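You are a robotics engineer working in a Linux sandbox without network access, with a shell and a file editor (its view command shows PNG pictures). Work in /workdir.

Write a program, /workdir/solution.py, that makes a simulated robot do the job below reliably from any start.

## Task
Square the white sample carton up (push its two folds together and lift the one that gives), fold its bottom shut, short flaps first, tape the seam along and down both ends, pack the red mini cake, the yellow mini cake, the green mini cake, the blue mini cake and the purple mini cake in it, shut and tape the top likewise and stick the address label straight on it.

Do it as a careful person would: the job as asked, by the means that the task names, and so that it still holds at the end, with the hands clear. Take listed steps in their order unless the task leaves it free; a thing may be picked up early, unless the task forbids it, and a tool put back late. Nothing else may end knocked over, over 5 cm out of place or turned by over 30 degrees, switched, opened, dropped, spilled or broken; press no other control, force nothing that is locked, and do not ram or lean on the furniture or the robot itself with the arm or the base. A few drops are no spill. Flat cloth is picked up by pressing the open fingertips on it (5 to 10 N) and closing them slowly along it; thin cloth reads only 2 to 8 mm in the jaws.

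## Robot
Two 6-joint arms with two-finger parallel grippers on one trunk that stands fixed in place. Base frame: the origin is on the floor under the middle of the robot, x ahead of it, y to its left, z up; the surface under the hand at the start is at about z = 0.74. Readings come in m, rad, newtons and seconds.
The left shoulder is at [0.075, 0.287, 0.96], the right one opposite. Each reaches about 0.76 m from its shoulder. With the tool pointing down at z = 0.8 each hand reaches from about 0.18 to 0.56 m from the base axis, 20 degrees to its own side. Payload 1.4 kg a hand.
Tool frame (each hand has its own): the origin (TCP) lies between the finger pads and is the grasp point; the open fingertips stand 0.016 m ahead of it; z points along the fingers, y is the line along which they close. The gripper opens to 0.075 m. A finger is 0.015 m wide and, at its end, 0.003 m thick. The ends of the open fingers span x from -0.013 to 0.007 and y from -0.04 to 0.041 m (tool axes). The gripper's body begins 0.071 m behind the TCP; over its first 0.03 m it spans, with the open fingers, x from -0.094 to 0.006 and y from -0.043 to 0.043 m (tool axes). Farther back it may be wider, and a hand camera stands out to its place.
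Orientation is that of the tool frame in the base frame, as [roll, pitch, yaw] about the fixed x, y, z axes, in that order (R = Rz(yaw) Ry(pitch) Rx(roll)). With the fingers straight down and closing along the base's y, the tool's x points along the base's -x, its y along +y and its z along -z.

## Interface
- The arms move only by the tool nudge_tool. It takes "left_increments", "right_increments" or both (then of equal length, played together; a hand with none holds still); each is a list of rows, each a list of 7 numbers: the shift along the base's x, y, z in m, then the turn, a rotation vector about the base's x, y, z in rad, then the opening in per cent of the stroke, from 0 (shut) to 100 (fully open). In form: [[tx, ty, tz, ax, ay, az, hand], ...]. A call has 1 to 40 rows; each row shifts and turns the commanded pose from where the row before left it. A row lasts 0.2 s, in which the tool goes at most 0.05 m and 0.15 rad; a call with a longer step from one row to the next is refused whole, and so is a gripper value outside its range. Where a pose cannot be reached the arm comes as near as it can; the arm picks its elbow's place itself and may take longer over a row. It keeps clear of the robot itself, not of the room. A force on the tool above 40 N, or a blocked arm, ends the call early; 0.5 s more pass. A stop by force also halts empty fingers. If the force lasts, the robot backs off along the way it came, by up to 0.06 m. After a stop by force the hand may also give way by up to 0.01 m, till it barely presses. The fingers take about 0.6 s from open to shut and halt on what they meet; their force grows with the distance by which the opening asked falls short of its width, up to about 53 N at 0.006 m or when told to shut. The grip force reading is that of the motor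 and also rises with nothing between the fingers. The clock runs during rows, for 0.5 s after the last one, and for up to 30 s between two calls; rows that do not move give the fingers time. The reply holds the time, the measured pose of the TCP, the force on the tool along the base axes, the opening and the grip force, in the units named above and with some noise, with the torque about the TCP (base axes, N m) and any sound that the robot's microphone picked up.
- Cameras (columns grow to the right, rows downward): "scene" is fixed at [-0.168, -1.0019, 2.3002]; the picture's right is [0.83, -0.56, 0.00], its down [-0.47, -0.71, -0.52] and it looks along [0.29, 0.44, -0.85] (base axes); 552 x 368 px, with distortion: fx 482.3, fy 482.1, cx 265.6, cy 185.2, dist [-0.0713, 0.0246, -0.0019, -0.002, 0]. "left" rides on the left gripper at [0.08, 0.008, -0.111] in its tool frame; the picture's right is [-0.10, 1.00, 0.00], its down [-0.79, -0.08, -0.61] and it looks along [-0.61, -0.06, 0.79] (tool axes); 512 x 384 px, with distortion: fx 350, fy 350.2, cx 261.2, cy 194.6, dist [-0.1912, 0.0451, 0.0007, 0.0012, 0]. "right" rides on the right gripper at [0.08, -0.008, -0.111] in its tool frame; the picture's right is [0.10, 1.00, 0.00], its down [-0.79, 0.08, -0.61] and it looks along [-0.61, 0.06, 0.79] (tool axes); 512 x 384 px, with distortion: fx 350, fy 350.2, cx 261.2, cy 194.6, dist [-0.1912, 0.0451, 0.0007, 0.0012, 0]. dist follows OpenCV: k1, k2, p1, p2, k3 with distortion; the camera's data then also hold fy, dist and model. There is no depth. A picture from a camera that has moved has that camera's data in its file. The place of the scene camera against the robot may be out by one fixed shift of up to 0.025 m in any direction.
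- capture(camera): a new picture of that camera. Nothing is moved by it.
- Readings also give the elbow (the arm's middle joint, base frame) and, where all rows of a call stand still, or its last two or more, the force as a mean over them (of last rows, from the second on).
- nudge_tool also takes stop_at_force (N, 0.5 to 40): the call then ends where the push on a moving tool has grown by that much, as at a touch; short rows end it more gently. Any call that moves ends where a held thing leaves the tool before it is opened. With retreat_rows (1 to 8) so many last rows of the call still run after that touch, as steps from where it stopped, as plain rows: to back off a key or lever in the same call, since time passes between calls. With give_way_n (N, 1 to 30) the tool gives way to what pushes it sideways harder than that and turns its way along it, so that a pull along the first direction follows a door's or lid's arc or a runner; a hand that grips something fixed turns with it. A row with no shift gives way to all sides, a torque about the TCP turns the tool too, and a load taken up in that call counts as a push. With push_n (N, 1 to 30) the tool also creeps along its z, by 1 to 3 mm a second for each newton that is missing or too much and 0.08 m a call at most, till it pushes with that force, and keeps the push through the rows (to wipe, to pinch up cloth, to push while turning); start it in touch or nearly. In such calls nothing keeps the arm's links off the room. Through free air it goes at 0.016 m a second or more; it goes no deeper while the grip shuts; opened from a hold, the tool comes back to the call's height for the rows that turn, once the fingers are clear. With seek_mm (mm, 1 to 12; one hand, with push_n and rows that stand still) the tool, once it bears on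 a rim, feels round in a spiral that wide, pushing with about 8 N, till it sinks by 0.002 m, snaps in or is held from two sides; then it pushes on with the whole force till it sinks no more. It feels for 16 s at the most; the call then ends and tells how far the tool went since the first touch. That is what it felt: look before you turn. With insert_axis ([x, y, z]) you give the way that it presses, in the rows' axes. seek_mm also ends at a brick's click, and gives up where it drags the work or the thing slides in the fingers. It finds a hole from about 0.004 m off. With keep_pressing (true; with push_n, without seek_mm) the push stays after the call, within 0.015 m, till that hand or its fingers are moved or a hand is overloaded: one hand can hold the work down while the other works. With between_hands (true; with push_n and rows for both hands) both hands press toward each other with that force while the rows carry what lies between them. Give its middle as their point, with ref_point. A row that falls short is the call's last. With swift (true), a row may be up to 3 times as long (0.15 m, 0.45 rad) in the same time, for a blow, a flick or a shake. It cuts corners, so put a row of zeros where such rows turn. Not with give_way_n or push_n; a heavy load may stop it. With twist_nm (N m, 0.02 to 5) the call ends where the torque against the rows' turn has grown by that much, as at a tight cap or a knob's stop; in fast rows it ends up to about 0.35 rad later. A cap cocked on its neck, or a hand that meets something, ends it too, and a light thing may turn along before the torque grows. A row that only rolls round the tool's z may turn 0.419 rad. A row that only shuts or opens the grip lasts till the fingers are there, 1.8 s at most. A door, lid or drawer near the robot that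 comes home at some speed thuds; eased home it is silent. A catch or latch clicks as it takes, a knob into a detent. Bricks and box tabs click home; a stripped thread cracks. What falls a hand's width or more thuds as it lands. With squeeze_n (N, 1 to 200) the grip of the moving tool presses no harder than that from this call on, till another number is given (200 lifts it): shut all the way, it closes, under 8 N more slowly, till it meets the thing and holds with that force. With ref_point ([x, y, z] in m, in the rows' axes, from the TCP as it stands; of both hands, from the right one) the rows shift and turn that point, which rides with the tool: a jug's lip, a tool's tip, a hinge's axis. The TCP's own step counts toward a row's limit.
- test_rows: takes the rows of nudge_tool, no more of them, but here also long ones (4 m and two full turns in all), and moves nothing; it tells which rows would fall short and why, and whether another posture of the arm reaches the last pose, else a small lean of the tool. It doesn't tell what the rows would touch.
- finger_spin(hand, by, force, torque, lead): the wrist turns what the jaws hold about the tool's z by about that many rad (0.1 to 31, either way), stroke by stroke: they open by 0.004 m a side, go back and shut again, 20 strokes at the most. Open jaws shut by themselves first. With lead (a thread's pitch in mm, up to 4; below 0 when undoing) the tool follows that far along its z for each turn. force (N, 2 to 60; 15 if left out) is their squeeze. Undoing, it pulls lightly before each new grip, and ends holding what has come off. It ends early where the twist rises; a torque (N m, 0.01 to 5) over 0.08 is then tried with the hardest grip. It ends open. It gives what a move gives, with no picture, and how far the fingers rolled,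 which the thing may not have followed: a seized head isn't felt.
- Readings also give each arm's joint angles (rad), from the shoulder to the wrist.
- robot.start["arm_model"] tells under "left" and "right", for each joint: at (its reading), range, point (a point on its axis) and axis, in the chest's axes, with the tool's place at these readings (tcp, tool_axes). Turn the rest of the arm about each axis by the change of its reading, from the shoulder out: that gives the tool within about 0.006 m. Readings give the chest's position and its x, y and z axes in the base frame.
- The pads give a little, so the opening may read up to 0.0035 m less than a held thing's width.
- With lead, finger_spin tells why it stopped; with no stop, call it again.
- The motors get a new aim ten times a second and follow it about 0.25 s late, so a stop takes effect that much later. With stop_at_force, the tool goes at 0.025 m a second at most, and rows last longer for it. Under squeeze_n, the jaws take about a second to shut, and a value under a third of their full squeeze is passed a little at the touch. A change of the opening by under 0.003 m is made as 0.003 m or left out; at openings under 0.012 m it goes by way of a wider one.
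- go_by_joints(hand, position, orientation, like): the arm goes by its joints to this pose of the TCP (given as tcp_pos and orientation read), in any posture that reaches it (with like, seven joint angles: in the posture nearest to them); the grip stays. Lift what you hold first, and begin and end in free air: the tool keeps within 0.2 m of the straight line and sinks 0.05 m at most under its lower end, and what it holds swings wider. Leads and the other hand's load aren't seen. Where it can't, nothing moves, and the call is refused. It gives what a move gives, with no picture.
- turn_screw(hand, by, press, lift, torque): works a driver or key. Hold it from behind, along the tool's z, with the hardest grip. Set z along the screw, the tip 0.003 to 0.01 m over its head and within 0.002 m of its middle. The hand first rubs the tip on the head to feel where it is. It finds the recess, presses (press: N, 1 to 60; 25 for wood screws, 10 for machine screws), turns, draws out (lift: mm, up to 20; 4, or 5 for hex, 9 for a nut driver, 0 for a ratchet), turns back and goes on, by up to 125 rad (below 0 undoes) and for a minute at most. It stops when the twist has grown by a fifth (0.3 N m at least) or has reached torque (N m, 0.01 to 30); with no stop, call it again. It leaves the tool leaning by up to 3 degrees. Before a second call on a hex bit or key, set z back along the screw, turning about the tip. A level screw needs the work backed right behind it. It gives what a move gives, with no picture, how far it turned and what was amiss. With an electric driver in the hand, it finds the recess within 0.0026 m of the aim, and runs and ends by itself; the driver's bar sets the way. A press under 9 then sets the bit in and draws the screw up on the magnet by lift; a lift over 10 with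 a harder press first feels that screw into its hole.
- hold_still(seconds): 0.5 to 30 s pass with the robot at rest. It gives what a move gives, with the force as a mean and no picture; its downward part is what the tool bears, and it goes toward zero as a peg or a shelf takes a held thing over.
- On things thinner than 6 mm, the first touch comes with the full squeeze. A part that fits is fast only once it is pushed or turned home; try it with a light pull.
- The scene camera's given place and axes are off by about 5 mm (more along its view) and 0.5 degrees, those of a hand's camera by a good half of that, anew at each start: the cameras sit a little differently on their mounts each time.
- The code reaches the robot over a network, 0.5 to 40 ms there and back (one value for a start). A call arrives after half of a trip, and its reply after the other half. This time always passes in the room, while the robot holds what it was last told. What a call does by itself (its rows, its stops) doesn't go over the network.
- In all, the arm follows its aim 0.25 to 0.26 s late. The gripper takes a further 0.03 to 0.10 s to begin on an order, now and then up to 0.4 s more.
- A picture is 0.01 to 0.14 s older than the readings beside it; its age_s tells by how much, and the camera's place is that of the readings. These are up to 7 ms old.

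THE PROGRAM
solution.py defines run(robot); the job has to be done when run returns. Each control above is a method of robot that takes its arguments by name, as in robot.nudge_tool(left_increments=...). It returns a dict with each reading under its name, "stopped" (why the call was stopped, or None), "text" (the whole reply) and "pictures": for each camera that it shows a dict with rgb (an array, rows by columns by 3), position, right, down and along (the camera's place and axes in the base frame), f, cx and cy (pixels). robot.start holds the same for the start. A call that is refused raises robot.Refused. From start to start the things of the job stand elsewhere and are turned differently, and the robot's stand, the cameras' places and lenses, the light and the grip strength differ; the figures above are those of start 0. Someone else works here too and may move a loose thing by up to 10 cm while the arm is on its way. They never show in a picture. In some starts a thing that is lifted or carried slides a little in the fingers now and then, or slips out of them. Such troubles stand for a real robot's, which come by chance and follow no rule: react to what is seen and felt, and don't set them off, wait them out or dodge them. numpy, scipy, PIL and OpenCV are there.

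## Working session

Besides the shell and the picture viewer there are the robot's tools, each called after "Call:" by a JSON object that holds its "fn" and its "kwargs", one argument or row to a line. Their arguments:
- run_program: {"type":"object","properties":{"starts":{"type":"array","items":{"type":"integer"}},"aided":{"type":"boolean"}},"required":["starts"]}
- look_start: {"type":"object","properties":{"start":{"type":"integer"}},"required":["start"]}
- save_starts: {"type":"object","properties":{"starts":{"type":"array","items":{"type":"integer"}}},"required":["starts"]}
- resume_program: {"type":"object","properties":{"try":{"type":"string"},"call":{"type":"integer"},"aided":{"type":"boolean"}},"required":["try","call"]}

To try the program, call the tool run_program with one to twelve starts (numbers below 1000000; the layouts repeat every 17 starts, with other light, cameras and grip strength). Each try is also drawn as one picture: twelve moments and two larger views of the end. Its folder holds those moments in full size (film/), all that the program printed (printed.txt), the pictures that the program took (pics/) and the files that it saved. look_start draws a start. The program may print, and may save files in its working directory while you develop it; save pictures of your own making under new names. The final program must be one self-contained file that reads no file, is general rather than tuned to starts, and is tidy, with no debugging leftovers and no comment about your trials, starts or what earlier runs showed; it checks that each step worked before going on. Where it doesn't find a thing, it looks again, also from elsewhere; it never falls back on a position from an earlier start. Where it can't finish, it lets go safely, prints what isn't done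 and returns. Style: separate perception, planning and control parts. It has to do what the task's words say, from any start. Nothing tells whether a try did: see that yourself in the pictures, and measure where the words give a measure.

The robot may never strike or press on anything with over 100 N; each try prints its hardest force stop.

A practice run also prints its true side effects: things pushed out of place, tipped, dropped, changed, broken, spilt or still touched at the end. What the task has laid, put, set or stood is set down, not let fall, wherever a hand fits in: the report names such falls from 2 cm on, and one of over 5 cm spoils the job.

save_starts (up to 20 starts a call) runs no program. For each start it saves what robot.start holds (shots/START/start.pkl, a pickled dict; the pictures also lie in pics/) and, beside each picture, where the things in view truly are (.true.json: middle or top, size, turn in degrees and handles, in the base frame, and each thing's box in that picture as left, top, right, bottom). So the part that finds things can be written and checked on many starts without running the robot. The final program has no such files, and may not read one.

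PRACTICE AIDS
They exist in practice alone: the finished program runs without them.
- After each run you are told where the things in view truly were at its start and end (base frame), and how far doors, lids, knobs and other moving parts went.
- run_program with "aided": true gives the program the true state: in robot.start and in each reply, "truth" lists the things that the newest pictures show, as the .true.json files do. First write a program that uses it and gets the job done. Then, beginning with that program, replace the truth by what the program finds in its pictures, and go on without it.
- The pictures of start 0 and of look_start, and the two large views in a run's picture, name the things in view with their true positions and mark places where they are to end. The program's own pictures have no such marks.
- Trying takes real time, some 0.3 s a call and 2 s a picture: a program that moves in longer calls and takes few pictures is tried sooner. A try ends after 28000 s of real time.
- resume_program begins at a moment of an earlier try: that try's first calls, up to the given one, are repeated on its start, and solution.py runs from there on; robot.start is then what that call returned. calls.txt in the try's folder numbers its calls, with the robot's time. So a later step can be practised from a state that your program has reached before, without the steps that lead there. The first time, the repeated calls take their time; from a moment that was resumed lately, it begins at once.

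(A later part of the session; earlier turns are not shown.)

```bash
cd /workdir/dev && cat planning.py things.py search.py mover.py
```

```text
from survey import *


# =====================================================================================
# Planning: clearances and paths
# =====================================================================================
def balls(a, b, radius, count):
    """A row of spheres (x, y, z, radius) from a to b."""
    return np.c_[np.linspace(a, b, count), np.full(count, radius)]


def hand_balls(hand, opening):
    """Spheres that cover the gripper and its camera in the tool frame; the first four are the fingers' ends."""
    half = opening / 2
    fingers = [(x, side * (half + y), z, r) for x, y, z, r in (
        (-0.002, 0, 0.011, 0.005), (-0.004, 0, -0.004, 0.009), (-0.009, 0.001, -0.024, 0.014), (-0.008, 0.007, -0.052, 0.015),
        (-0.035, 0.007, -0.052, 0.015), (-0.06, 0.007, -0.066, 0.013)) for side in (-1, 1)]
    body = [(x, y, -0.088, 0.02) for x in (-0.012, -0.044, -0.076) for y in (-0.027, 0, 0.027)]
    camera = vec(0.08, 0.008 * SIDE[hand], -0.115)
    return np.vstack([fingers, body, balls((-0.044, 0, -0.125), (-0.044, 0, -0.18), 0.038, 3),
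                      balls((0, 0, -0.112), camera, 0.008, 5)[:-1], np.r_[camera, 0.018]])


def turns(axis, angles):
    """Rotations about a coordinate axis by many angles."""
    i, j = (axis + 1) % 3, (axis + 2) % 3
    R = np.zeros((len(angles), 3, 3))
    R[:, axis, axis] = 1
    R[:, i, i] = R[:, j, j] = np.cos(angles)
    R[:, j, i] = np.sin(angles)
    R[:, i, j] = -R[:, j, i]
    return R


def arm_balls(model, postures, in_hand):
    """Centres (posture, sphere, xyz) and radii of the spheres of a hand and of its arm."""
    s, q = -SIDE[model.hand], np.atleast_2d(postures) + model.zeros
    R = turns(2, s * q[:, 0])
    shoulder = arm_base(model.hand) + 0.02 * R[:, :, 0]
    R = R @ turns(1, q[:, 1])
    elbow = shoulder + 0.264 * R[:, :, 2]
    R = R @ turns(1, q[:, 2] - PI / 2)
    heel, knuckle = elbow + 0.06 * R[:, :, 2] + 0.06 * R[:, :, 0], elbow + R @ vec(0.245, 0, 0.06)
    R = R @ turns(1, q[:, 3])
    wrist = knuckle + 0.074 * R[:, :, 0]
    motor = wrist + 0.066 * R[:, :, 2]
    R = R @ turns(2, -s * (q[:, 4] - PI / 2)) @ turns(0, s * q[:, 5]) @ TOOL_AXES
    tool = wrist[:, None] + (in_hand[:, :3] + WRIST_TO_TCP) @ R.transpose(0, 2, 1)
    links = ([motor, (motor + knuckle) / 2] + list(np.linspace(knuckle, heel, 5)) + list(np.linspace(elbow, shoulder, 5)[:3]))
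    radii = [0.04, 0.036] + [0.042] * 5 + [0.048] * 3
    return tf(model.base, np.concatenate([tool, np.stack(links, 1)], 1)), np.r_[in_hand[:, 3], radii]


class Block:
    """A box-shaped obstacle, given by its range along each axis of a frame."""

    def __init__(self, T, x, y, z):
        self.T, self.half = T @ pose(np.mean([x, y, z], 1)), np.abs(np.diff([x, y, z]).ravel()) / 2

    def distance(self, points):
        outside = np.abs((points - self.T[:3, 3]) @ self.T[:3, :3]) - self.half
        return np.sqrt((np.maximum(outside, 0) ** 2).sum(-1)) + np.minimum(outside.max(-1), 0)


class Solid(list):
    """Blocks that stand fixed."""

    def blocks(self):
        return self


TABLE = Solid([Block(np.eye(4), (-2, 2), (-2, 2), (0, TABLE_Z))])
TRUNK = Solid([Block(np.eye(4), (-0.3, 0.163), (-0.44, 0.44), (0.7, 0.863)), Block(np.eye(4), (-0.1, 0.04), (-0.055, 0.055), (0.8, 2))])


def gaps(centres, radii, blocks):
    """For each posture, the least distance between its spheres and the blocks."""
    return np.min([(block.distance(centres) - radii).min(-1) for block in blocks], 0)


def gaps_between(a, b):
    """For each posture, the least distance between two sets of spheres."""
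    (A, ra), (B, rb) = a, b
    square = (A ** 2).sum(-1)[:, :, None] + (B ** 2).sum(-1)[:, None] - 2 * A @ B.transpose(0, 2, 1)
    return (np.sqrt(np.maximum(square, 0)) - ra[:, None] - rb).min((1, 2))


class Room:
    """Judges the postures of one arm among the obstacles and beside the other arm."""

    def __init__(self, model, in_hand, blocks, other=None):
        self.model, self.in_hand, self.blocks, self.other = model, in_hand, blocks, other

    def clearance(self, postures):
        centres, radii = own = arm_balls(self.model, postures, self.in_hand)
        column = np.tile(arm_base(self.model.hand) - vec(0, 0.07)[:, None] * EZ, (len(centres), 1, 1))
        root = np.concatenate([centres[:, -3:], column], 1), vec(0.06, 0.06, 0.06, 0.074, 0.055)
        count = len(self.in_hand)
        gap = np.minimum(gaps(*own, self.blocks), gaps_between((centres[:, :count], radii[:count]), root))
        return gap if self.other is None else np.minimum(gap, gaps_between(own, self.other))

    def route(self, start, goal, wanted=0.025, tries=600):
        """Postures that lead from start to goal by straight joint moves, or None."""
        ends, spare = np.array([start, goal]), self.clearance([start, goal]) - 0.003

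        def free(a, b):
            q = np.linspace(a, b, int(np.abs(b - a).max() / 0.04) + 2)
            needed = np.minimum(wanted, (spare + 0.04 * np.abs(q[:, None] - ends).max(-1)).min(1))
            return bool((self.clearance(q) >= needed).all())

        if free(start, goal):
            return [goal]
        random = np.random.default_rng(0)
        trees = [[start]], [[goal]]
        for k in range(tries):
            centre = start + (goal - start) * random.random() + vec(0, -0.25, -0.1, 0, 0, 0)
            target = np.clip(centre + random.normal(0, min(0.8, 0.2 + k / 200), 6), JOINT_LOW + 0.08, JOINT_HIGH - 0.08)
            target[2] = max(target[2], 0.7)
            reached = []
            for tree in trees:
                path = min(tree, key=lambda path: norm(path[-1] - target))
                for part in (1, 0.4):
                    q = path[-1] + (target - path[-1]) * part
                    if free(path[-1], q):
                        tree.append(path + [q])
                        reached += [tree[-1]] * (part == 1)
                        break
            if len(reached) == 2:
                path = reached[0] + reached[1][-2::-1]
                for _ in range(3):
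                    path = [q for a, b in zip(path, path[1:]) for q in (a, (a + b) / 2)] + [goal]
                    short, k = [start], 0
                    while k < len(path) - 1:
                        k = next(j for j in range(len(path) - 1, k, -1) if j == k + 1 or free(path[k], path[j]))
                        short.append(path[k])
                    path = short
                return path[1:]
        return None
from planning import *


# =====================================================================================
# The things of the job
# =====================================================================================
LENGTH, WIDTH, HEIGHT, FLAP, CARD = 0.2435, 0.1735, 0.101, 0.086, 0.0035
SHORT_HEIGHT = HEIGHT - 2 * CARD
END, TOP, FLOOR = (LENGTH + CARD) / 2, (HEIGHT + CARD) / 2, (CARD - SHORT_HEIGHT) / 2
LEFT_FLAP, RIGHT_FLAP, NEAR_FLAP, FAR_FLAP = (1, 0, -1), (1, 0, 1), (1, 1, -1), (1, 1, 1)
LONG_FLAPS, SHORT_FLAPS = (NEAR_FLAP, FAR_FLAP), (LEFT_FLAP, RIGHT_FLAP)
FLAT = 88 * DEG


class Carton:
    """The carton's frame lies in its middle, x along the seam and z through the end that is being worked on.
    Flaps are named (end, axis, side); their angles count inward from the wall. Shear is what it lacks of being square."""
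    MIDDLE = vec(0, 0, 0)

    def __init__(self, T, flaps=None, shear=0.0):
        self.T, self.shear = T, shear
        self.flaps = dict(flaps or {(end, axis, side): 0.0 for end in (1, -1) for axis in (0, 1) for side in (1, -1)})

    def at(self, x, y, z):
        return tf(self.T, (x, y, z))

    def moved_to(self, T):
        return Carton(T, self.flaps, self.shear)

    def folded(self, flaps):
        return Carton(self.T, {**self.flaps, **flaps}, self.shear)

    def other_end(self):
        """The same carton with its frame turned to the other end."""
        flaps = {(-end, axis, -side if axis else side): angle for (end, axis, side), angle in self.flaps.items()}
        return Carton(self.T @ pose(R=rx(PI)), flaps, -self.shear)

    def hinge(self, end, axis, side):
        """Frame on a flap's crease: x outward, z along the wall toward the flap."""
        skew = rz(-self.shear)
        if axis:
            middle, outward = skew[:, 1] * WIDTH / 2 * side + end * HEIGHT / 2 * EZ, side * EY
        else:
            middle, outward = EX * LENGTH / 2 * side + end * SHORT_HEIGHT / 2 * EZ, side * skew[:, 0]
        return self.T @ pose(middle, frame(end * EZ, x=outward))

    def flap(self, key, angle=None):
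        """The crease's frame, turned inward with its flap."""
        return self.hinge(*key) @ pose(R=ry(-(self.flaps[key] if angle is None else angle)))

    def blocks(self, without=(), without_walls=()):
        blocks = []
        for key in self.flaps:
            half = (WIDTH, LENGTH)[key[1]] / 2
            if key[0] == 1 and key not in without_walls:
                blocks.append(Block(self.hinge(*key), (-CARD / 2, CARD / 2), (-half, half), (-HEIGHT, 0)))
            if key not in without:
                blocks.append(Block(self.flap(key), (-CARD / 2, CARD / 2), (-half, half), (0, FLAP)))
        return blocks

    def points(self):
        """Points on the outlines of the walls and flaps."""
        outline = np.array([(0, y, z) for y in np.linspace(-1, 1, 7) for z in (-1, 0, 1)])
        return np.concatenate([tf(block.T, outline * block.half) for block in self.blocks()])


def on_table(place, yaw=0.0, height=0.0):
    return pose((place[0], place[1], TABLE_Z + height), rz(yaw))


def lying(yaw):
    """Axes of a carton that lies on a long wall with its working end toward the robot."""
    return rz(yaw) @ rx(PI / 2)


def lying_carton(place, yaw, shear, flaps=None):
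    """A carton on its long wall, the middle of that wall at the place."""
    middle = vec(np.sin(shear) * WIDTH / 2, CARD / 2 + max(0.003, np.cos(shear) * WIDTH / 2), 0)
    return Carton(pose((place[0], place[1], TABLE_Z), lying(yaw)) @ pose(middle), flaps, shear)


def footing(carton):
    """Place and yaw of the wall on which a carton lies."""
    return carton.at(-np.sin(carton.shear) * WIDTH / 2, 0, 0)[:2], azimuth(carton.T[:3, 0])


class Gun:
    """The tape gun's frame lies in its roller, x from the handle to the roller, y toward the roll and z along the roller."""
    MASS, CENTRE, MIDDLE = 0.42, vec(-0.125, 0.045, 0), vec(-0.1415, 0.0505, 0)
    ROLLER, HALF_WIDTH = 0.012, 0.029
    BALLS = np.vstack([balls((0, 0, -0.015), (0, 0, 0.015), 0.015, 2), balls((-0.03, 0.012, 0), (-0.055, 0.015, 0), 0.027, 2),
                       [np.r_[vec(-0.1045, 0.059, 0) + 0.031 * heading(a), 0.029] for a in np.arange(8) * PI / 4],
                       balls((-0.15, 0.005, -0.011), (-0.15, 0.09, -0.011), 0.018, 3), balls((-0.17, 0.032, 0), (-0.283, 0.032, 0), 0.017, 5)])

    def __init__(self, T):
        self.T = T

    @classmethod
    def lying_at(cls, place, yaw):
        return cls(on_table(place, yaw, cls.HALF_WIDTH) @ pose(-cls.MIDDLE))

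    def points(self):
        return tf(self.T, [(x, y, z) for z in (-0.025, 0.025) for x, y in (
            (0.012, 0), (-0.02, 0.04), (-0.06, -0.005), (-0.06, 0.09), (-0.1045, 0.113), (-0.15, 0.095), (-0.15, 0), (-0.22, 0.032), (-0.295, 0.032))])

    def blocks(self):
        return [Block(self.T, (-0.158, -0.05), (0.0, 0.113), (-0.029, 0.029)), Block(self.T, (-0.06, 0.012), (-0.012, 0.04), (-0.029, 0.029)),
                Block(self.T, (-0.295, -0.15), (0.021, 0.043), (-0.029, 0.017))]


class Cake:
    """A mini cake; its frame lies in the middle of its base."""
    RADIUS, HEIGHT = 0.0275, 0.04
    BALLS = np.array([np.r_[0.009 * heading(a)[:2], 0.02, 0.02] for a in np.arange(4) * PI / 2])

    def __init__(self, T):
        self.T = T

    def blocks(self):
        return [self]

    def distance(self, points):
        local = tf(inv(self.T), points)
        outside = np.stack([np.hypot(local[..., 0], local[..., 1]) - self.RADIUS, np.abs(local[..., 2] - self.HEIGHT / 2) - self.HEIGHT / 2], -1)
        return np.sqrt((np.maximum(outside, 0) ** 2).sum(-1)) + np.minimum(outside.max(-1), 0)


class Feeder:
    """The label feeder; its frame lies in the middle of the label, x from the free end inward."""
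    LABEL, HEIGHT = vec(0.114, 0.076), 0.075

    def __init__(self, T):
        self.T = T

    def blocks(self):
        return [Block(self.T, (-0.033, 0.087), (-0.06, 0.06), (-self.HEIGHT, 0)), Block(self.T, (-0.057, 0.057), (-0.038, 0.038), (-0.001, 0.001))]


class Bench:
    """The free part of the table: its frame lies on the near edge, x inward; the board's foot stands `depth` behind it."""

    def __init__(self, T, depth):
        self.T, self.depth = T, depth

    def inside(self, points):
        """How far points lie behind the near edge."""
        return tf(inv(self.T), points)[..., 0]

    def edge(self, y):
        return -self.inside(vec(0, y, 0)) / self.T[0, 0]

    def blocks(self):
        return [Block(self.T @ pose((self.depth, 0, 0), ry(12 * DEG)), (0, 0.3), (-1, 1), (-0.1, 0.45))]


def carried(T, spheres):
    return np.c_[tf(T, spheres[:, :3]), spheres[:, 3]]
from things import *


def roomiest(merits, step=1):
    """Merits by (waypoint, manner, setting): one manner, and a setting at each waypoint that changes by little.
    Returns the manner, the settings and their least merit."""
    cost = np.exp(-np.clip(merits, -0.5, 0.5) / 0.06)
    settings = np.arange(merits.shape[2])
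    change = np.abs(settings[:, None] - settings)
    change = np.where(change > step, 1e9, 0.003 * change ** 2)
    total, came_from = cost[0], []
    for row in cost[1:]:
        options = total[:, None, :] + change
        came_from.append(options.argmin(2))
        total = options.min(2) + row
    manner, setting = np.unravel_index(total.argmin(), total.shape)
    chosen = [setting]
    for back in came_from[::-1]:
        chosen.insert(0, back[manner, chosen[0]])
    return manner, chosen, float(merits[np.arange(len(chosen)), manner, chosen].min())


ATTITUDES = np.array([rz(a * DEG) @ ry((p - 90) * DEG) @ FINGERS_DOWN @ rz(r * DEG)
                      for p in range(20, 101, 10) for a in range(-105, 106, 15) for r in range(-100, 101, 25)])


def poses_at(points, attitudes, held=TIP):
    """Poses by (point, attitude) that bring a point of the tool to each of the points."""
    T = np.tile(np.eye(4), (len(points), len(attitudes), 1, 1))
    T[..., :3, :3], T[..., :3, 3] = attitudes, np.asarray(points)[:, None] - attitudes @ held
    return T


def best_pair(arms, poses, merits, opening, count=40):
    """Of each hand's paths, poses by (waypoint, choice), the two that are roomiest together, and their merit."""
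    top = {hand: np.argsort(-merits[hand])[:count] for hand in SIDE}
    spheres = {hand: [arms.spheres(hand, poses[hand][:, k], opening) for k in top[hand]] for hand in SIDE}
    found = (-9, 0, 0)
    for i, a in zip(top["left"], spheres["left"]):
        for j, b in zip(top["right"], spheres["right"]):
            own = min(merits["left"][i], merits["right"][j]) + 0.05 * (merits["left"][i] + merits["right"][j])
            if own > found[0]:
                found = max(found, (min(own, 12 * gaps_between(a, b).min()), i, j))
    return {"left": poses["left"][:, found[1]], "right": poses["right"][:, found[2]]}, found[0]


def smoothest(poses, merits, turn=0.45, stiffness=0.3):
    """One of the poses, given by (waypoint, choice), at each waypoint: roomy ones, with small turns between them."""
    good = [np.argsort(-row)[:400] for row in merits]
    total, came_from = 0, []
    for k, chosen in enumerate(good):
        if k:
            trace = poses[k][chosen, :3, :3].reshape(-1, 9) @ poses[k - 1][good[k - 1], :3, :3].reshape(-1, 9).T
            angle = np.arccos(np.clip((trace - 1) / 2, -1, 1))
            options = total + np.where(angle > turn, 1e9, stiffness * angle ** 2)
            came_from.append(options.argmin(1))
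            total = options.min(1)
        total = total + np.exp(-np.clip(merits[k][chosen], -0.5, 0.5) / 0.06)
    picks = [int(total.argmin())]
    for back in came_from[::-1]:
        picks.insert(0, back[picks[0]])
    picks = [chosen[pick] for chosen, pick in zip(good, picks)]
    return [row[k] for row, k in zip(poses, picks)], min(row[k] for row, k in zip(merits, picks)) - 9 * (total.min() > 1e8)


def smoothest_pair(arms, poses, merits, opening, **options):
    """Paths for both hands that also keep them clear of each other."""
    def beside(hand, path):
        return smoothest(poses[hand], [kept_apart(arms, hand, choices, row, opening, arms.spheres(OTHER[hand], [T], opening))
                                       for row, choices, T in zip(merits[hand], poses[hand], path)], **options)

    results = []
    for hand in SIDE:
        paths, worth = {hand: smoothest(poses[hand], merits[hand], **options)[0]}, {}
        for _ in range(3):
            hand = OTHER[hand]
            paths[hand], worth[hand] = beside(hand, paths[OTHER[hand]])
        results.append((paths, min(worth.values())))
    return max(results, key=lambda result: result[1])


def cone(direction, tilts, around=12, rolls=12):
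    """Attitudes whose z leans from a direction by the given angles (degrees)."""
    F = frame(direction, x=vec(0.1, 0.2, 0.3))
    return np.array([F @ rz(a) @ ry(tilt * DEG) @ rz(roll - a) for tilt in tilts
                     for a in np.arange(around if tilt else 1) * 2 * PI / around for roll in np.arange(rolls) * 2 * PI / rolls])


def between(A, B, part):
    return moved(A, difference(A, B) * part)


def along(path, knots):
    """The pose, as a function of a value, on a path whose poses belong to the knots."""
    def at(value):
        place = np.interp(value, knots, range(len(knots))) if knots[0] < knots[-1] else np.interp(-value, -np.array(knots), range(len(knots)))
        k = min(int(place), len(knots) - 2)
        return between(path[k], path[k + 1], place - k)
    return at


def best(choices, merits, what, enough=0.3, liking=0.0):
    """The choice with the highest merit; among those with enough, the best liked."""
    k = int(np.argmax(np.minimum(merits, enough) + 0.01 * np.asarray(merits) + liking))
    require(merits[k], what)
    return choices[k]


def require(merit, what):
    if merit < -0.04:
        raise Failure("there is no room or reach to %s" % what)


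def apart(arms, hand, poses, opening, spheres):
    """Merits of poses for keeping clear of the other arm in all of its given postures."""
    own = arms.spheres(hand, poses, opening)
    return 0.03 + 10 * np.min([gaps_between(own, (centres[None], spheres[1])) for centres in spheres[0]], 0)


def kept_apart(arms, hand, poses, merits, opening, spheres):
    merits, fit = np.array(merits), np.asarray(merits) > -0.1
    if fit.any():
        merits[fit] = np.minimum(merits[fit], apart(arms, hand, poses[fit], opening, spheres))
    return merits
from search import *


class Mover(Arms):
    """Arms that find their own way among the known things."""

    def __init__(self, robot):
        super().__init__(robot)
        self.things = {"table": TABLE, "trunk": TRUNK}
        self.held = {hand: np.zeros((0, 4)) for hand in SIDE}

    def blocks(self, without=()):
        return [block for name, thing in self.things.items() if name not in without for block in thing.blocks()]

    @contextlib.contextmanager
    def ignoring(self, names):
        """Plan as if these things were gone."""
        known = self.things
        self.things = {name: thing for name, thing in known.items() if name not in names}
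        try:
            yield
        finally:
            self.things = known

    def shape(self, hand, opening=None):
        return np.vstack([hand_balls(hand, self.goal[hand].opening if opening is None else opening), self.held[hand]])

    def posture(self, hand):
        return self.model[hand].joints_for(self.aimed(hand))

    def spheres(self, hand, poses, opening=None):
        return arm_balls(self.model[hand], self.model[hand].rough_joints(np.asarray(poses)), self.shape(hand, opening))

    def room(self, hand, opening=None, without=(), alone=False):
        other = OTHER[hand]
        return Room(self.model[hand], self.shape(hand, opening), self.blocks(without), None if alone else self.spheres(other, self.aimed(other)))

    def merits(self, hand, poses, opening=None, without=(), touched=(), alone=True, ends=2):
        """How roomy each pose is: the least of joint margin (rad) and clearance (dm).
        The fingers' ends count for nothing, and the hand may come close to the touched blocks."""
        poses = np.asarray(poses)
        postures = self.model[hand].rough_joints(poses.reshape(-1, 4, 4))
        merits = joint_margin(postures)
        reached = merits > -0.05
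        if reached.any():
            room = self.room(hand, opening, without, alone)
            room.in_hand = room.in_hand[ends:]
            room_merits = 10 * room.clearance(postures[reached])
            if touched:
                room_merits = np.minimum(room_merits, 0.05 + 20 * gaps(*arm_balls(room.model, postures[reached], room.in_hand), touched))
            merits[reached] = np.minimum(merits[reached], room_merits)
        return merits.reshape(poses.shape[:-2])

    def way(self, hand, target, opening):
        q = self.model[hand].joints_for(target) if np.ndim(target) == 2 else target
        if joint_margin(q) < -0.1:
            raise Failure("a pose is beyond the reach of the %s arm" % hand)
        return self.room(hand, max(self.goal[hand].opening, opening)).route(self.posture(hand), q)

    def travel(self, targets, opening=None, **options):
        """Move hands to postures or poses, round whatever is in the way; both at once where they stay well apart."""
        opening = {hand: self.goal[hand].opening if opening is None else opening[hand] if isinstance(opening, dict) else opening for hand in targets}
        waiting = list(targets)
        while waiting:
            routes = {hand: route for hand in waiting for route in [self.way(hand, targets[hand], opening[hand])] if route}
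            if not routes:
                stuck = OTHER[waiting[0]]
                if len(waiting) < 2 or norm(self.posture(stuck) - PARK[stuck]) < 0.01:
                    raise Failure("the %s arm has no free way" % waiting[0])
                self.travel({stuck: PARK[stuck]})
                continue
            if len(routes) == 2:
                a, b = (arm_balls(self.model[hand], self.postures_along(hand, routes[hand]), self.shape(hand, STROKE)) for hand in SIDE)
                if min(gaps_between((a[0][i], a[1]), (b[0][j], b[1])).min() for i, j in (np.s_[5:, :-5], np.s_[:, :], np.s_[:-5, 5:])) < 0.03:
                    del routes["left"]
            stop = self.swing(routes, opening, **options)
            if stop:
                raise Failure("an arm was stopped on its way: %s" % stop)
            waiting = [hand for hand in waiting if hand not in routes]
        for hand in self.adrift & set(targets):
            with contextlib.suppress(self.robot.Refused):
                self.jump(hand, inverse(hand, self.aim[hand]), self.goal[hand])

    def take(self, hand, spheres, mass=0.0, centre=(0, 0, 0)):
        """From now on the hand carries these spheres and this mass, given in the tool frame."""
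        self.held[hand], self.model[hand].load = spheres, (mass, np.asarray(centre, float))

    def let_go(self, hand, opening):
        self.take(hand, np.zeros((0, 4)))
        self.grip(hand, opening)
```

```bash
cd /workdir/dev && cat plans.py
```

```text
from mover import *


# =====================================================================================
# Planning: the motions of each step
# =====================================================================================
STEEP = ATTITUDES[ATTITUDES[:, 2, 2] < -0.75]
FLAP_ENTRY, PINCH_OPENING, OFF_FLAP = 0.052, 0.035, pose((0, 0, 0.046))
STANDING = ("feeder", "bench", "trunk")
WORKING_YAW, TAPING_YAW = -85 * DEG, -55 * DEG


def plan_view(arms, hand, target, direction, distance=0.42):
    """A pose from which the hand's camera looks at the target, as nearly as can be along the direction."""
    sight = unit(vec(-0.47, -0.046 * SIDE[hand], 0.88))
    options = []
    for reach in (distance, distance - 0.07):
        poses = poses_at([target], ATTITUDES, vec(0.08, 0, -0.111) + reach * sight)[0]
        options.append(poses[ATTITUDES @ sight @ unit(direction) > 0.6])
    poses = np.concatenate(options)
    merits = arms.merits(hand, poses, STROKE, alone=False, ends=0) - 0.1
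    other, radii = arms.spheres(OTHER[hand], arms.aimed(OTHER[hand]))
    eyes = poses[:, :3, 3] + poses[:, :3, :3] @ vec(0.08, 0, -0.111)
    line = eyes[:, None] + np.linspace(0.1, 0.7, 7)[:, None] * (target - eyes)[:, None]
    hidden = np.clip(0.05 - gaps_between((line, np.zeros(7)), (other, radii)), 0, 0.1)
    swing = np.abs(arms.model[hand].rough_joints(poses) - arms.posture(hand)).max(1)
    liking = 0.4 * poses[:, :3, :3] @ sight @ unit(direction) - 0.025 * swing - 2 * hidden + 0.3 * np.linalg.norm(eyes - target, axis=1)
    return best(poses, merits, "look", 0.2, np.where(merits > 0, liking, -9))


def plan_drag(arms, carton, goal, spots):
    """Closed fingertips on spots of the carton's upper side, and their paths as they take it to the goal."""
    cartons = [carton.moved_to(between(carton.T, goal, part)) for part in np.linspace(0, 1, 4)]
    poses = {hand: poses_at([c.at(*spot) for c in cartons], STEEP) for hand, spot in spots.items()}
    merits = {hand: [np.minimum(arms.merits(hand, row, 0, ("carton", "table"), c.blocks(), ends=4), -0.62 - STEEP[:, 2, 2])
                     for row, c in zip(poses[hand], cartons)] for hand in spots}
    if len(spots) == 2:
        return smoothest_pair(arms, poses, merits, 0)
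    path, merit = smoothest(poses["right"], merits["right"])
    return {"right": path}, merit


def clearance(arms, points, names):
    """The least distance between points and the named things."""
    return min(block.distance(points).min() for name in names for block in arms.things[name].blocks())


def fold_tool(hand, flat, along_wall, height):
    """A closed fingertip on the middle line of the flat carton, measured from the middle of its lower long wall."""
    place, yaw = footing(flat)
    u, tilt = heading(yaw), {"left": 32, "right": 25}[hand] * DEG
    return placed(frame(SIDE[hand] * u * np.sin(tilt) - EZ * np.cos(tilt), x=cross(u, EZ)), TIP, tf(on_table(place, yaw), (along_wall, 0, height)))


def on_arc(flat, angle):
    """The right hand on the carton's right fold when the short walls stand at this angle (degrees)."""
    return fold_tool("right", flat, LENGTH / 2 + 0.169 * np.cos(angle * DEG), 0.002 + 0.169 * np.sin(angle * DEG))


def squaring_poses(flat):
    return {"left": np.array([fold_tool("left", flat, *spot) for spot in ((-0.137, 0.004), (-0.12, 0.004), (-0.16, 0.05), (-0.22, 0.12))]),
            "right": np.array([fold_tool("right", flat, 0.31, 0.007)] + [on_arc(flat, angle) for angle in (20, 60, 100, 138)])}


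def squaring_sweep(flat):
    return np.concatenate([lying_carton(*footing(flat), shear * DEG).points() for shear in (88, 0, -48)])


def standing_site(arms, yaw):
    """The pose on the table at which the standing carton is best worked on."""
    sites = [on_table((x, y), yaw) for x in np.arange(0.42, 0.49, 0.01) for y in np.arange(-0.28, -0.215, 0.01)]
    merits = []
    for site in sites:
        points = Carton(site @ pose(TOP * EZ)).points()
        merits.append(10 * min(clearance(arms, points, STANDING), arms.things["bench"].inside(points).min() + 0.035))
    return best(sites, merits, "stand the carton", 0.25, [-norm(site[:2, 3] - (0.44, -0.23)) for site in sites])


def plan_squaring_site(arms, flat):
    """The flat carton at the nearest place where it can be squared and then stood up."""
    here, movable = footing(flat), [name for name in arms.things if name not in (*STANDING, "table")]
    sites = [here] + [(vec(x, y), yaw * DEG) for x in np.arange(0.35, 0.5, 0.02) for y in np.arange(-0.25, -0.16, 0.02) for yaw in (-100, -90, -80)]
    sites.sort(key=lambda site: norm(site[0] - here[0]) + 0.2 * abs(site[1] - here[1]))
    stand, found = standing_site(arms, WORKING_YAW), (-9, flat)
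    with arms.ignoring(movable):
        for place, yaw in sites:
            there = lying_carton(place, yaw, FLAT)
            merit = 10 * min(clearance(arms, squaring_sweep(there), STANDING), arms.things["bench"].inside(np.r_[place, 0]) - 0.08)
            for hand, poses in squaring_poses(there).items():
                if merit > found[0]:
                    merit = min(merit, arms.merits(hand, poses, 0, ("table",)).min())
            if merit > found[0]:
                merit = min(merit, plan_stand_up(arms, lying_carton(place, yaw, 0), stand, HEIGHT / 2 + FLAP)[2] + 0.05)
            if merit > found[0]:
                found = (merit, there)
            if merit > (0.06 if place is here[0] else 0.13):
                break
    require(found[0], "square the carton")
    return flat if separation(found[1], flat) < 0.012 else found[1]


def plan_stand_up(arms, carton, site, foot):
    """The right hand's path as it holds the upper flap and rolls the lying carton onto its far end, which is `foot`
    from the middle. Returns the pose that meets the flap, the path, its merit and the carton at the end."""
    corner, apex = vec(0, -(WIDTH + CARD) / 2, -foot), np.arctan2(foot + 0.05, 0.175)
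    first, yaw, last = azimuth(carton.T[:3, 0]), azimuth(site[:3, 0]), tf(site, (0, corner[1], 0))
    start = tf(pose((*carton.T[:2, 3], TABLE_Z - corner[1]), lying(first)), corner)
    tips = np.r_[np.linspace(0, apex, 5), np.linspace(apex, PI / 2, 5)[1:]]
    cartons = [carton.moved_to(placed(lying(first + (yaw - first) * part) @ rx(-tip), corner, start + (last - start) * part))
               for tip, part in zip(tips, np.minimum(1, tips / apex))]
    slopes = np.arange(0, 125, 5) * DEG
    grips = np.array([pose((0, side, 0.065), frame(vec(0, np.sin(slant * DEG), -np.cos(slant * DEG)), y=flip * EX))
                      for side in (-0.04, 0, 0.04) for slant in range(-45, 46, 15) for flip in (1, -1)])
    merits = np.full((len(tips), len(grips), len(slopes)), -1.0)
    for row, c, tip in zip(merits, cartons, tips):
        lead = np.interp(tip, [0, apex, PI / 2], [0, 18 * DEG, -25 * DEG])
        fit = (slopes - tip > lead - 1e-6) & (slopes - tip < (31 if tip == 0 else 46) * DEG)
        flaps = np.array([c.flap(FAR_FLAP, tip - slope) for slope in slopes[fit]])
        row[:, fit] = arms.merits("right", flaps[None] @ grips[:, None], 0.02, ("carton",), c.blocks((FAR_FLAP,)), ends=6)
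    meets = np.array([[pose((carton.flap(FAR_FLAP) @ grip)[:3, 3], (cartons[0].flap(FAR_FLAP, -slope) @ grip)[:3, :3]) for slope in slopes[:7]]
                      for grip in grips])
    for back in (0, FLAP_ENTRY):
        merits[0, :, :7] = np.minimum(merits[0, :, :7], arms.merits("right", drawn_back(meets, back), 0.05, ("carton",)) - 0.05)
    k, chosen, merit = roomiest(merits, 6)
    return meets[k, chosen[0]], [c.flap(FAR_FLAP, tip - slopes[j]) @ grips[k] for c, tip, j in zip(cartons, tips, chosen)], merit, cartons[-1]


def plan_lay_down(arms, carton):
    """The right fingertip presses beside the far top edge of the upside-down carton, tips it beyond its balance and lets it down
    by sliding up its face. Returns the path, its merit and the lying carton."""
    foot, spot = vec(0, (WIDTH + CARD) / 2, -HEIGHT / 2 - FLAP), vec(0, 0.066, TOP)
    cartons = [carton.moved_to(carton.T @ placed(rx(-tip * DEG), foot, foot)) for tip in (0, 12, 24, 35, 46, 56, 64, 90)]
    points = [c.at(*spot) for c in cartons[:5]]
    poses = poses_at(points + [points[-1] + rise * EZ for rise in (0.03, 0.06, 0.11)], ATTITUDES)
    merits = [np.minimum(arms.merits("right", row, 0, ("carton",), c.blocks(), ends=6), -ATTITUDES[:, :, 2] @ c.T[:3, 2] - upright)
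              for row, c, upright in zip(poses, cartons, (0.65, 0.6, 0.5, 0.3, 0.1, -1, -1, -1))]
    return (*smoothest(poses, merits), cartons[-1].other_end())


def plan_turning_site(arms, carton):
    """The upside-down carton at the nearest place where it can be laid down and then stood on its bottom."""
    others = [name for name in arms.things if name not in ("carton", "table")]
    sites = [carton] + [carton.moved_to(pose((x, y, carton.T[2, 3]), rz(yaw * DEG)))
                        for x in np.arange(0.33, 0.47, 0.025) for y in np.arange(-0.33, -0.2, 0.03) for yaw in (-70, -82, -94)]
    sites.sort(key=lambda site: separation(site, carton))
    stand, found = standing_site(arms, WORKING_YAW), (-9, carton)
    for site in sites:
        sweep = np.concatenate([site.points(), site.points() + 0.19 * site.T[:3, 1]])
        merit = 10 * min(clearance(arms, sweep, others), arms.things["bench"].inside(sweep).min() + 0.035)
        if merit > found[0]:
            _, laying, lying_down = plan_lay_down(arms, site)
            merit = min(merit, laying)
        if merit > found[0]:
            merit = min(merit, plan_stand_up(arms, lying_down, stand, TOP)[2])
        if merit > found[0]:
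            found = (merit, site)
        if merit > (0.05 if site is carton else 0.15):
            break
    require(found[0], "turn the carton over")
    return carton if separation(found[1], carton) < 0.015 else found[1]


def flap_grips(key, leans=(0,)):
    """Pinches of a flap's free edge in the flap's frame, by (manner, slant along the edge)."""
    half = (WIDTH, LENGTH)[key[1]] / 2 - 0.025
    return np.array([[placed(ry(lean * DEG) @ frame(vec(0, np.sin(slant), -np.cos(slant)), y=flip * EX), TIP, (0, side, 0.06))
                      for slant in np.arange(-80, 81, 10) * DEG] for side in np.linspace(-half, half, 7) for flip in (1, -1) for lean in leans])


def pinch_merits(arms, hand, key, grips, cartons, loose):
    """Merits of pinches for holding a flap in all these states of the carton, and for coming and going in the loose ones."""
    return np.min([arms.merits(hand, c.flap(key) @ grips, 0.004, ("carton",), c.blocks((key,))) for c in cartons] +
                  [arms.merits(hand, c.flap(key) @ shift @ grips, PINCH_OPENING, ("carton",), c.blocks((key,)), ends=0)
                   for c in loose for shift in (np.eye(4), OFF_FLAP)] +
                  [arms.merits(hand, loose[0].flap(key) @ grips, 0.004, ("carton",), loose[0].blocks(), ends=12)], 0)


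def plan_spread(arms, carton, site, angle):
    """Both hands' paths as they hold the long flaps, slide the carton to the site and bend the flaps outward,
    and the carton as they leave it."""
    there = Carton(raised(site, carton.T[2, 3] - TABLE_Z), carton.flaps)
    cartons = [carton, there] + [there.folded({key: part * angle for key in LONG_FLAPS}) for part in (0.5, 1)]
    poses, merits = {}, {}
    for hand, key in zip(SIDE, (FAR_FLAP, NEAR_FLAP)):
        grips = flap_grips(key, (0, 10)).reshape(-1, 4, 4)
        poses[hand] = np.array([carton.flap(key) @ OFF_FLAP] + [c.flap(key) for c in cartons] + [cartons[2].flap(key) @ OFF_FLAP])[:, None] @ grips
        merits[hand] = pinch_merits(arms, hand, key, grips, cartons, cartons[::2])
    paths, merit = best_pair(arms, poses, merits, PINCH_OPENING)
    require(merit, "spread the long flaps")
    return paths, cartons[2]


def plan_slide(arms, carton, site):
    """A hand, its path as it holds a long flap and slides the carton to the site, and the carton there."""
    there, options = carton.moved_to(raised(site, carton.T[2, 3] - TABLE_Z)), []
    for hand, key in itertools.product(SIDE, LONG_FLAPS):
        grips = flap_grips(key).reshape(-1, 4, 4)
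        merits = pinch_merits(arms, hand, key, grips, [carton, there], [carton, there])
        k = np.argmax(np.minimum(merits, 0.12) + 0.01 * merits - 0.2 * np.abs(grips[:, 1, 3]))
        flaps = (carton.flap(key) @ OFF_FLAP, carton.flap(key), there.flap(key), there.flap(key) @ OFF_FLAP)
        options.append(((hand, [T @ grips[k] for T in flaps], there), merits[k]))
    return best(*zip(*options), "slide the carton")


def plan_fold(arms, hand, carton, key, last, beside=None):
    """One hand folds a flap to the last angle (degrees): it pinches it and rolls it most of the way, then opens and presses on
    with the outer fingertip. Returns the poses of the pinch, the steps of the roll and those of the fingertip."""
    def at(angle):
        return carton.folded({key: angle * DEG})

    grips, (rolled, force) = flap_grips(key), (62, 5.5) if key in LONG_FLAPS else (55, 3.5)
    pinched = [at(angle) for angle in (carton.flaps[key] / DEG, carton.flaps[key] / DEG / 2 + 12, 24, 45, rolled)]
    stages = [(rolled + 7, 12, 0.02), (rolled + 13, 38, 0.034), (rolled / 2 + 54, 70, 0.04), (last, 95, 0.04)]
    merits, steps = [pinch_merits(arms, hand, key, grips, pinched, pinched[:1])], []
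    for angle, lag, opening in stages:
        tips = TIP + grips[..., 0, 1, None] * opening / 2 * EY
        poses = np.array([[at(angle).flap(key) @ placed(ry(lag * DEG) @ grip[:3, :3], tip, tf(grip, TIP) + CARD / 2 * EX)
                           for grip, tip in zip(*row)] for row in zip(grips, tips)])
        merits.append(arms.merits(hand, poses, opening, ("carton",), at(angle).blocks((key,) * (lag < 60)), ends=4))
        steps.append((poses, tips, opening))
    if beside is not None:
        merits[-1] = kept_apart(arms, hand, poses, merits[-1], opening, beside)
    k, slants, merit = roomiest(np.array(merits), 2)
    require(merit, "fold a flap")
    return ([T @ grips[k, slants[0]] for T in (carton.flap(key) @ OFF_FLAP, carton.flap(key))],
            [Step(c.flap(key) @ grips[k, slants[0]], (1 - force) * EZ) for c in pinched[1:]],
            [Step(poses[k, j], -force * EZ, tips[k, j], opening) for (poses, tips, opening), j in zip(steps, slants[1:])])


def plan_trapping(arms, carton):
    """The folds of the left short flap by the right hand, which stays on it, and of the far flap over it by the left hand."""
    far = plan_fold(arms, "left", carton.folded({LEFT_FLAP: PI / 2}), FAR_FLAP, 90)
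    centres, radii = arms.spheres("left", far[0] + [step.T for step in far[1][:3]], PINCH_OPENING)
    edge = carried(carton.flap(FAR_FLAP, 48 * DEG), balls((0, -0.12, 0.08), (0, 0.12, 0.08), 0.012, 13))
    beside = np.concatenate([centres, np.tile(edge[:, :3], (len(centres), 1, 1))], 1), np.r_[radii, edge[:, 3]]
    return plan_fold(arms, "right", carton, LEFT_FLAP, 100, beside), far


def plan_crease(arms, hand, carton, key):
    """Open fingers astride a wall: the inner one presses the folded flap down, then they close on both. Returns the steps."""
    grips, merits, steps = flap_grips(key), [], []
    for angle, gap, force in ((45, 0.02, 0), (75, 0.012, 2), (95, 0.01, 3.5), (115, 0.008, 3.5), (132, 0.002, 4), (143, 0, 3), (152, 0, 2)):
        inner = ry(-angle * DEG) @ vec(CARD / 2, 0, 0.058)
        opening = CARD / 2 + gap - inner[0]
        poses = carton.hinge(*key) @ pose(inner + vec(opening / 2, 0, -0.06)) @ grips
        merits.append(np.minimum(arms.merits(hand, poses, opening, ("carton",), carton.folded({key: PI}).blocks((key,), (key,)), ends=4),
                                 -0.55 - grips[..., 2, 2]))
        steps.append((poses, force, opening))
    k, (j,), merit = roomiest(np.min(merits, 0)[None])
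    require(merit, "crease a flap")
    return [Step(poses[k, j], -force * EZ, opening=opening) for poses, force, opening in steps]


def plan_press(arms, hand, carton, spots, opening=0.0, beside=None, what="press on the carton", alone=True):
    """Fingertips that press on the shut carton at one of the spots; open ones stand astride the seam."""
    u, v, up = carton.T[:3, :3].T
    attitudes = ATTITUDES[ATTITUDES[:, 2, 2] < -0.55]
    if opening:
        attitudes = np.array([frame(u * np.sin(lean) - up * np.cos(lean), y=flip * v) for lean in np.arange(-30, 60, 5) * DEG for flip in (1, -1)])
    poses = poses_at([carton.at(x, y, TOP + 0.002) for x, y in spots], attitudes).reshape(-1, 4, 4)
    top = [Block(carton.T, (-END, END), (-WIDTH / 2, WIDTH / 2), (-TOP, TOP))]
    merits = np.minimum(*(arms.merits(hand, T, opening, ("carton",), top, alone, ends=4) for T in (poses, pose(0.05 * EZ) @ poses)))
    if beside is not None:
        merits = kept_apart(arms, hand, poses, merits, opening, beside)
    return best(poses, merits, what, 0.25, -0.03 * poses[:, 2, 2])


def gun_grip(slant, along_handle, flip):
    return pose((along_handle, 0.032, -0.007), frame(vec(np.sin(slant * DEG), 0, -np.cos(slant * DEG)), x=flip * EX))


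TAPING_GRIP = gun_grip(12, -0.188, 1)
CARRYING_GRIPS = np.array([TAPING_GRIP] + [gun_grip(slant, along_handle, -1) for slant, along_handle in ((10, -0.215), (25, -0.2), (40, -0.195))])


def gun_merits(arms, gun, grips):
    poses = gun.T @ grips
    return np.minimum(*(arms.merits("right", T, 0.045, ("gun", "table"), gun.blocks()[:2]) for T in (poses, pose(0.06 * EZ) @ poses)))


def gun_upright(carton, x, z, raised):
    """The gun with its roller at (x, z) on the seam's plane, rolling toward -x, the handle raised so many degrees from that way."""
    ahead = -unit(carton.T[:3, 0] * vec(1, 1, 0))
    return pose(carton.at(x, 0, z), frame(cross(EZ, ahead), x=-np.cos(raised * DEG) * ahead - np.sin(raised * DEG) * EZ))


def cake_grips(tilts, yaws):
    """Poses of the tool in a cake's frame: the fingers close level, and the tool tilts about that line."""
    return np.array([pose((0, 0, 0.029), rz(yaw * DEG) @ ry(tilt * DEG) @ FINGERS_DOWN) for tilt in tilts for yaw in yaws])


CAKE_OPENING, CAKE_TILTS, CAKE_YAWS = 0.075, (-50, -40, -30, -20, -10, 0, 10, 20), range(0, 360, 15)


def cake_merits(arms, hand, name, T):
    """Merits by (tilt, yaw) of the grips on a cake that stands at T."""
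    poses = T @ cake_grips(CAKE_TILTS, CAKE_YAWS)
    table = np.minimum(*(arms.merits(hand, P, CAKE_OPENING, (name,), ends=0) * 1.5 for P in (pose(0.008 * EZ) @ poses, pose(0.06 * EZ) @ poses)))
    return table.reshape(len(CAKE_TILTS), -1)


def plan_packing(arms, name, carton, spot):
    """For each tilt of the grip, the right hand's roomiest way to lower a cake into the carton and slide it along the floor to its spot.
    Returns paths of the tool and their merits."""
    first, last, y = spot
    leans = np.array([pose((0, 0, 0.02 + 0.022 * np.sin(lean * DEG)), expm(heading(way) * lean * DEG)) @ pose((0, 0, -0.02))
                      for lean, count in ((0, 1), (8, 6), (15, 8)) for way in np.arange(count) * 2 * PI / count])
    held = leans[None] @ cake_grips(CAKE_TILTS, CAKE_YAWS)[:, None]
    paths = np.array([carton.T @ pose(vec(*place) + FLOOR * EZ) @ held for place in (
        (0.7 * first, 0, 0.12), (first, y, 0.052), (first, y, 0.006), (last, y, 0.004), (last, y, 0.04))])
    walls = carton.blocks([key for key in carton.flaps if key[0] == -1])
    merits = np.min([arms.merits("right", poses, 0.066, ("carton", name), walls, ends=0) for poses in paths], 0)
    merits = (np.minimum(merits, 0.25) + leans[:, 2, 2] - 1).reshape(len(CAKE_TILTS), -1)
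    return paths.reshape(len(paths), len(merits), -1, 4, 4).swapaxes(0, 1)[np.arange(len(merits)), :, merits.argmax(1)], merits.max(1)


LABEL_GRIPS = np.array([pose((0.001 - Feeder.LABEL[0] / 2, 0, 0), frame(rz(skew * DEG) @ ry(pitch * DEG) @ EX, y=flip * EZ))
                        for skew in (0, -15, 15, -30, 30) for pitch in (20, 30) for flip in (1, -1)])


def label_on(carton, back=0.0, height=0.0, pitch=0.0):
    """The frame of the label as it is brought onto the middle of the carton's top, held at its left end."""
    half = Feeder.LABEL[0] / 2
    return carton.T @ pose((-half - 0.015 - back, 0, TOP + height), ry(pitch * DEG)) @ pose((half, 0, 0))


def plan_gun_move(arms, gun, places, liking, taping=False):
    """A grip on the gun and one of the places (guns) to put it; for taping, one where the taping grip fits."""
    others = [name for name in arms.things if name not in ("gun", "table")]
    first, found = gun_merits(arms, gun, CARRYING_GRIPS), (-9, None, None)
    for k in np.argsort(-np.asarray(liking)):
        place = places[k]
        merit = 10 * min(clearance(arms, place.points(), others), arms.things["bench"].inside(tf(place.T, Gun.CENTRE)) - 0.07)
        if merit > found[0]:
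            merits = gun_merits(arms, place, CARRYING_GRIPS)
            both = np.minimum(first, merits)
            merit = min(merit, both.max(), merits[0] if taping else 9)
            if merit > found[0]:
                found = (merit, CARRYING_GRIPS[both.argmax()], place)
        if found[0] > 0.08:
            break
    require(found[0], "move the tape gun")
    return found[1:]


def gun_places(yaws):
    return [Gun.lying_at((x, y), yaw * DEG) for x in np.arange(0.36, 0.53, 0.02) for y in np.arange(-0.72, -0.55, 0.02) for yaw in yaws]


def separation(a, b):
    """How far apart two places of a thing are, with turns counted in."""
    return norm(tf(a.T, a.MIDDLE) - tf(b.T, b.MIDDLE)) + 0.1 * norm(difference(a.T, b.T)[3:])


WALL_RUN, TOP_RUN = END + Gun.ROLLER, TOP + Gun.ROLLER
TAPE_PATH = [
    # roller x, z; least and most raise of the handle; force along x, z
    (WALL_RUN + 0.035, TOP - 0.047, 115, 135, 0, 0),
    (WALL_RUN + 0.012, TOP - 0.047, 115, 135, 0, 0),
    (WALL_RUN + 0.004, TOP - 0.047, 115, 135, 0, 0),
    (WALL_RUN, TOP - 0.047, 115, 135, -6, 0),
    (WALL_RUN, TOP - 0.03, 115, 135, -6, 1),
    (WALL_RUN, TOP - 0.014, 110, 130, -6, 1),
    (WALL_RUN, TOP - 0.012, 110, 130, -0.7, 1),
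    (WALL_RUN, TOP_RUN + 0.001, 105, 120, 0, 1),
    (END - 0.001, TOP_RUN + 0.003, 95, 110, -0.5, 0),
    (END - 0.007, TOP_RUN, 90, 105, -0.5, -8),
    (END - 0.05, TOP_RUN, 80, 100, -1, -10),
    (0.03, TOP_RUN, 80, 100, -1, -11),
    (-0.02, TOP_RUN, 70, 95, -1, -11),
    (-0.065, TOP_RUN, 60, 90, -1, -11),
    (-0.095, TOP_RUN, 50, 75, -1, -9),
    (-END + 0.01, TOP_RUN, 45, 60, -0.5, -8),
    (-END + 0.006, TOP_RUN, 35, 50, -0.5, -1),
    (-WALL_RUN - 0.006, TOP_RUN, 30, 40, -1, 0),
    (-WALL_RUN - 0.006, TOP - 0.004, 25, 35, -0.5, -0.5),
    (-WALL_RUN - 0.003, TOP - 0.013, 25, 35, 0, -0.7),
    (-WALL_RUN, TOP - 0.014, 25, 35, 6, -0.7),
    (-WALL_RUN, TOP - 0.03, 25, 30, 6, -0.7),
    (-WALL_RUN, TOP - 0.04, 25, 30, 6, -0.7),
    (-WALL_RUN, TOP - 0.047, 25, 30, 6, -0.7)]
HAND_OVER = 11


def plan_taping(arms, carton, grip):
    """The raise of the gun's handle (degrees) at each point of the tape's path, and the least merit."""
    raises = np.arange(25, 140, 5)
    merits = []
    for x, z, least, most, _, _ in TAPE_PATH:
        row = arms.merits("right", [gun_upright(carton, x, z, raised) @ grip for raised in raises], 0.022, ("carton", "gun"), ends=0)
        merits.append([np.where((raises >= least) & (raises <= most), np.minimum(row, 0.25) - 0.0005 * np.abs(raises - (least + most) / 2), -1)])
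    _, chosen, merit = roomiest(np.array(merits), 6)
    return raises[chosen], merit
```

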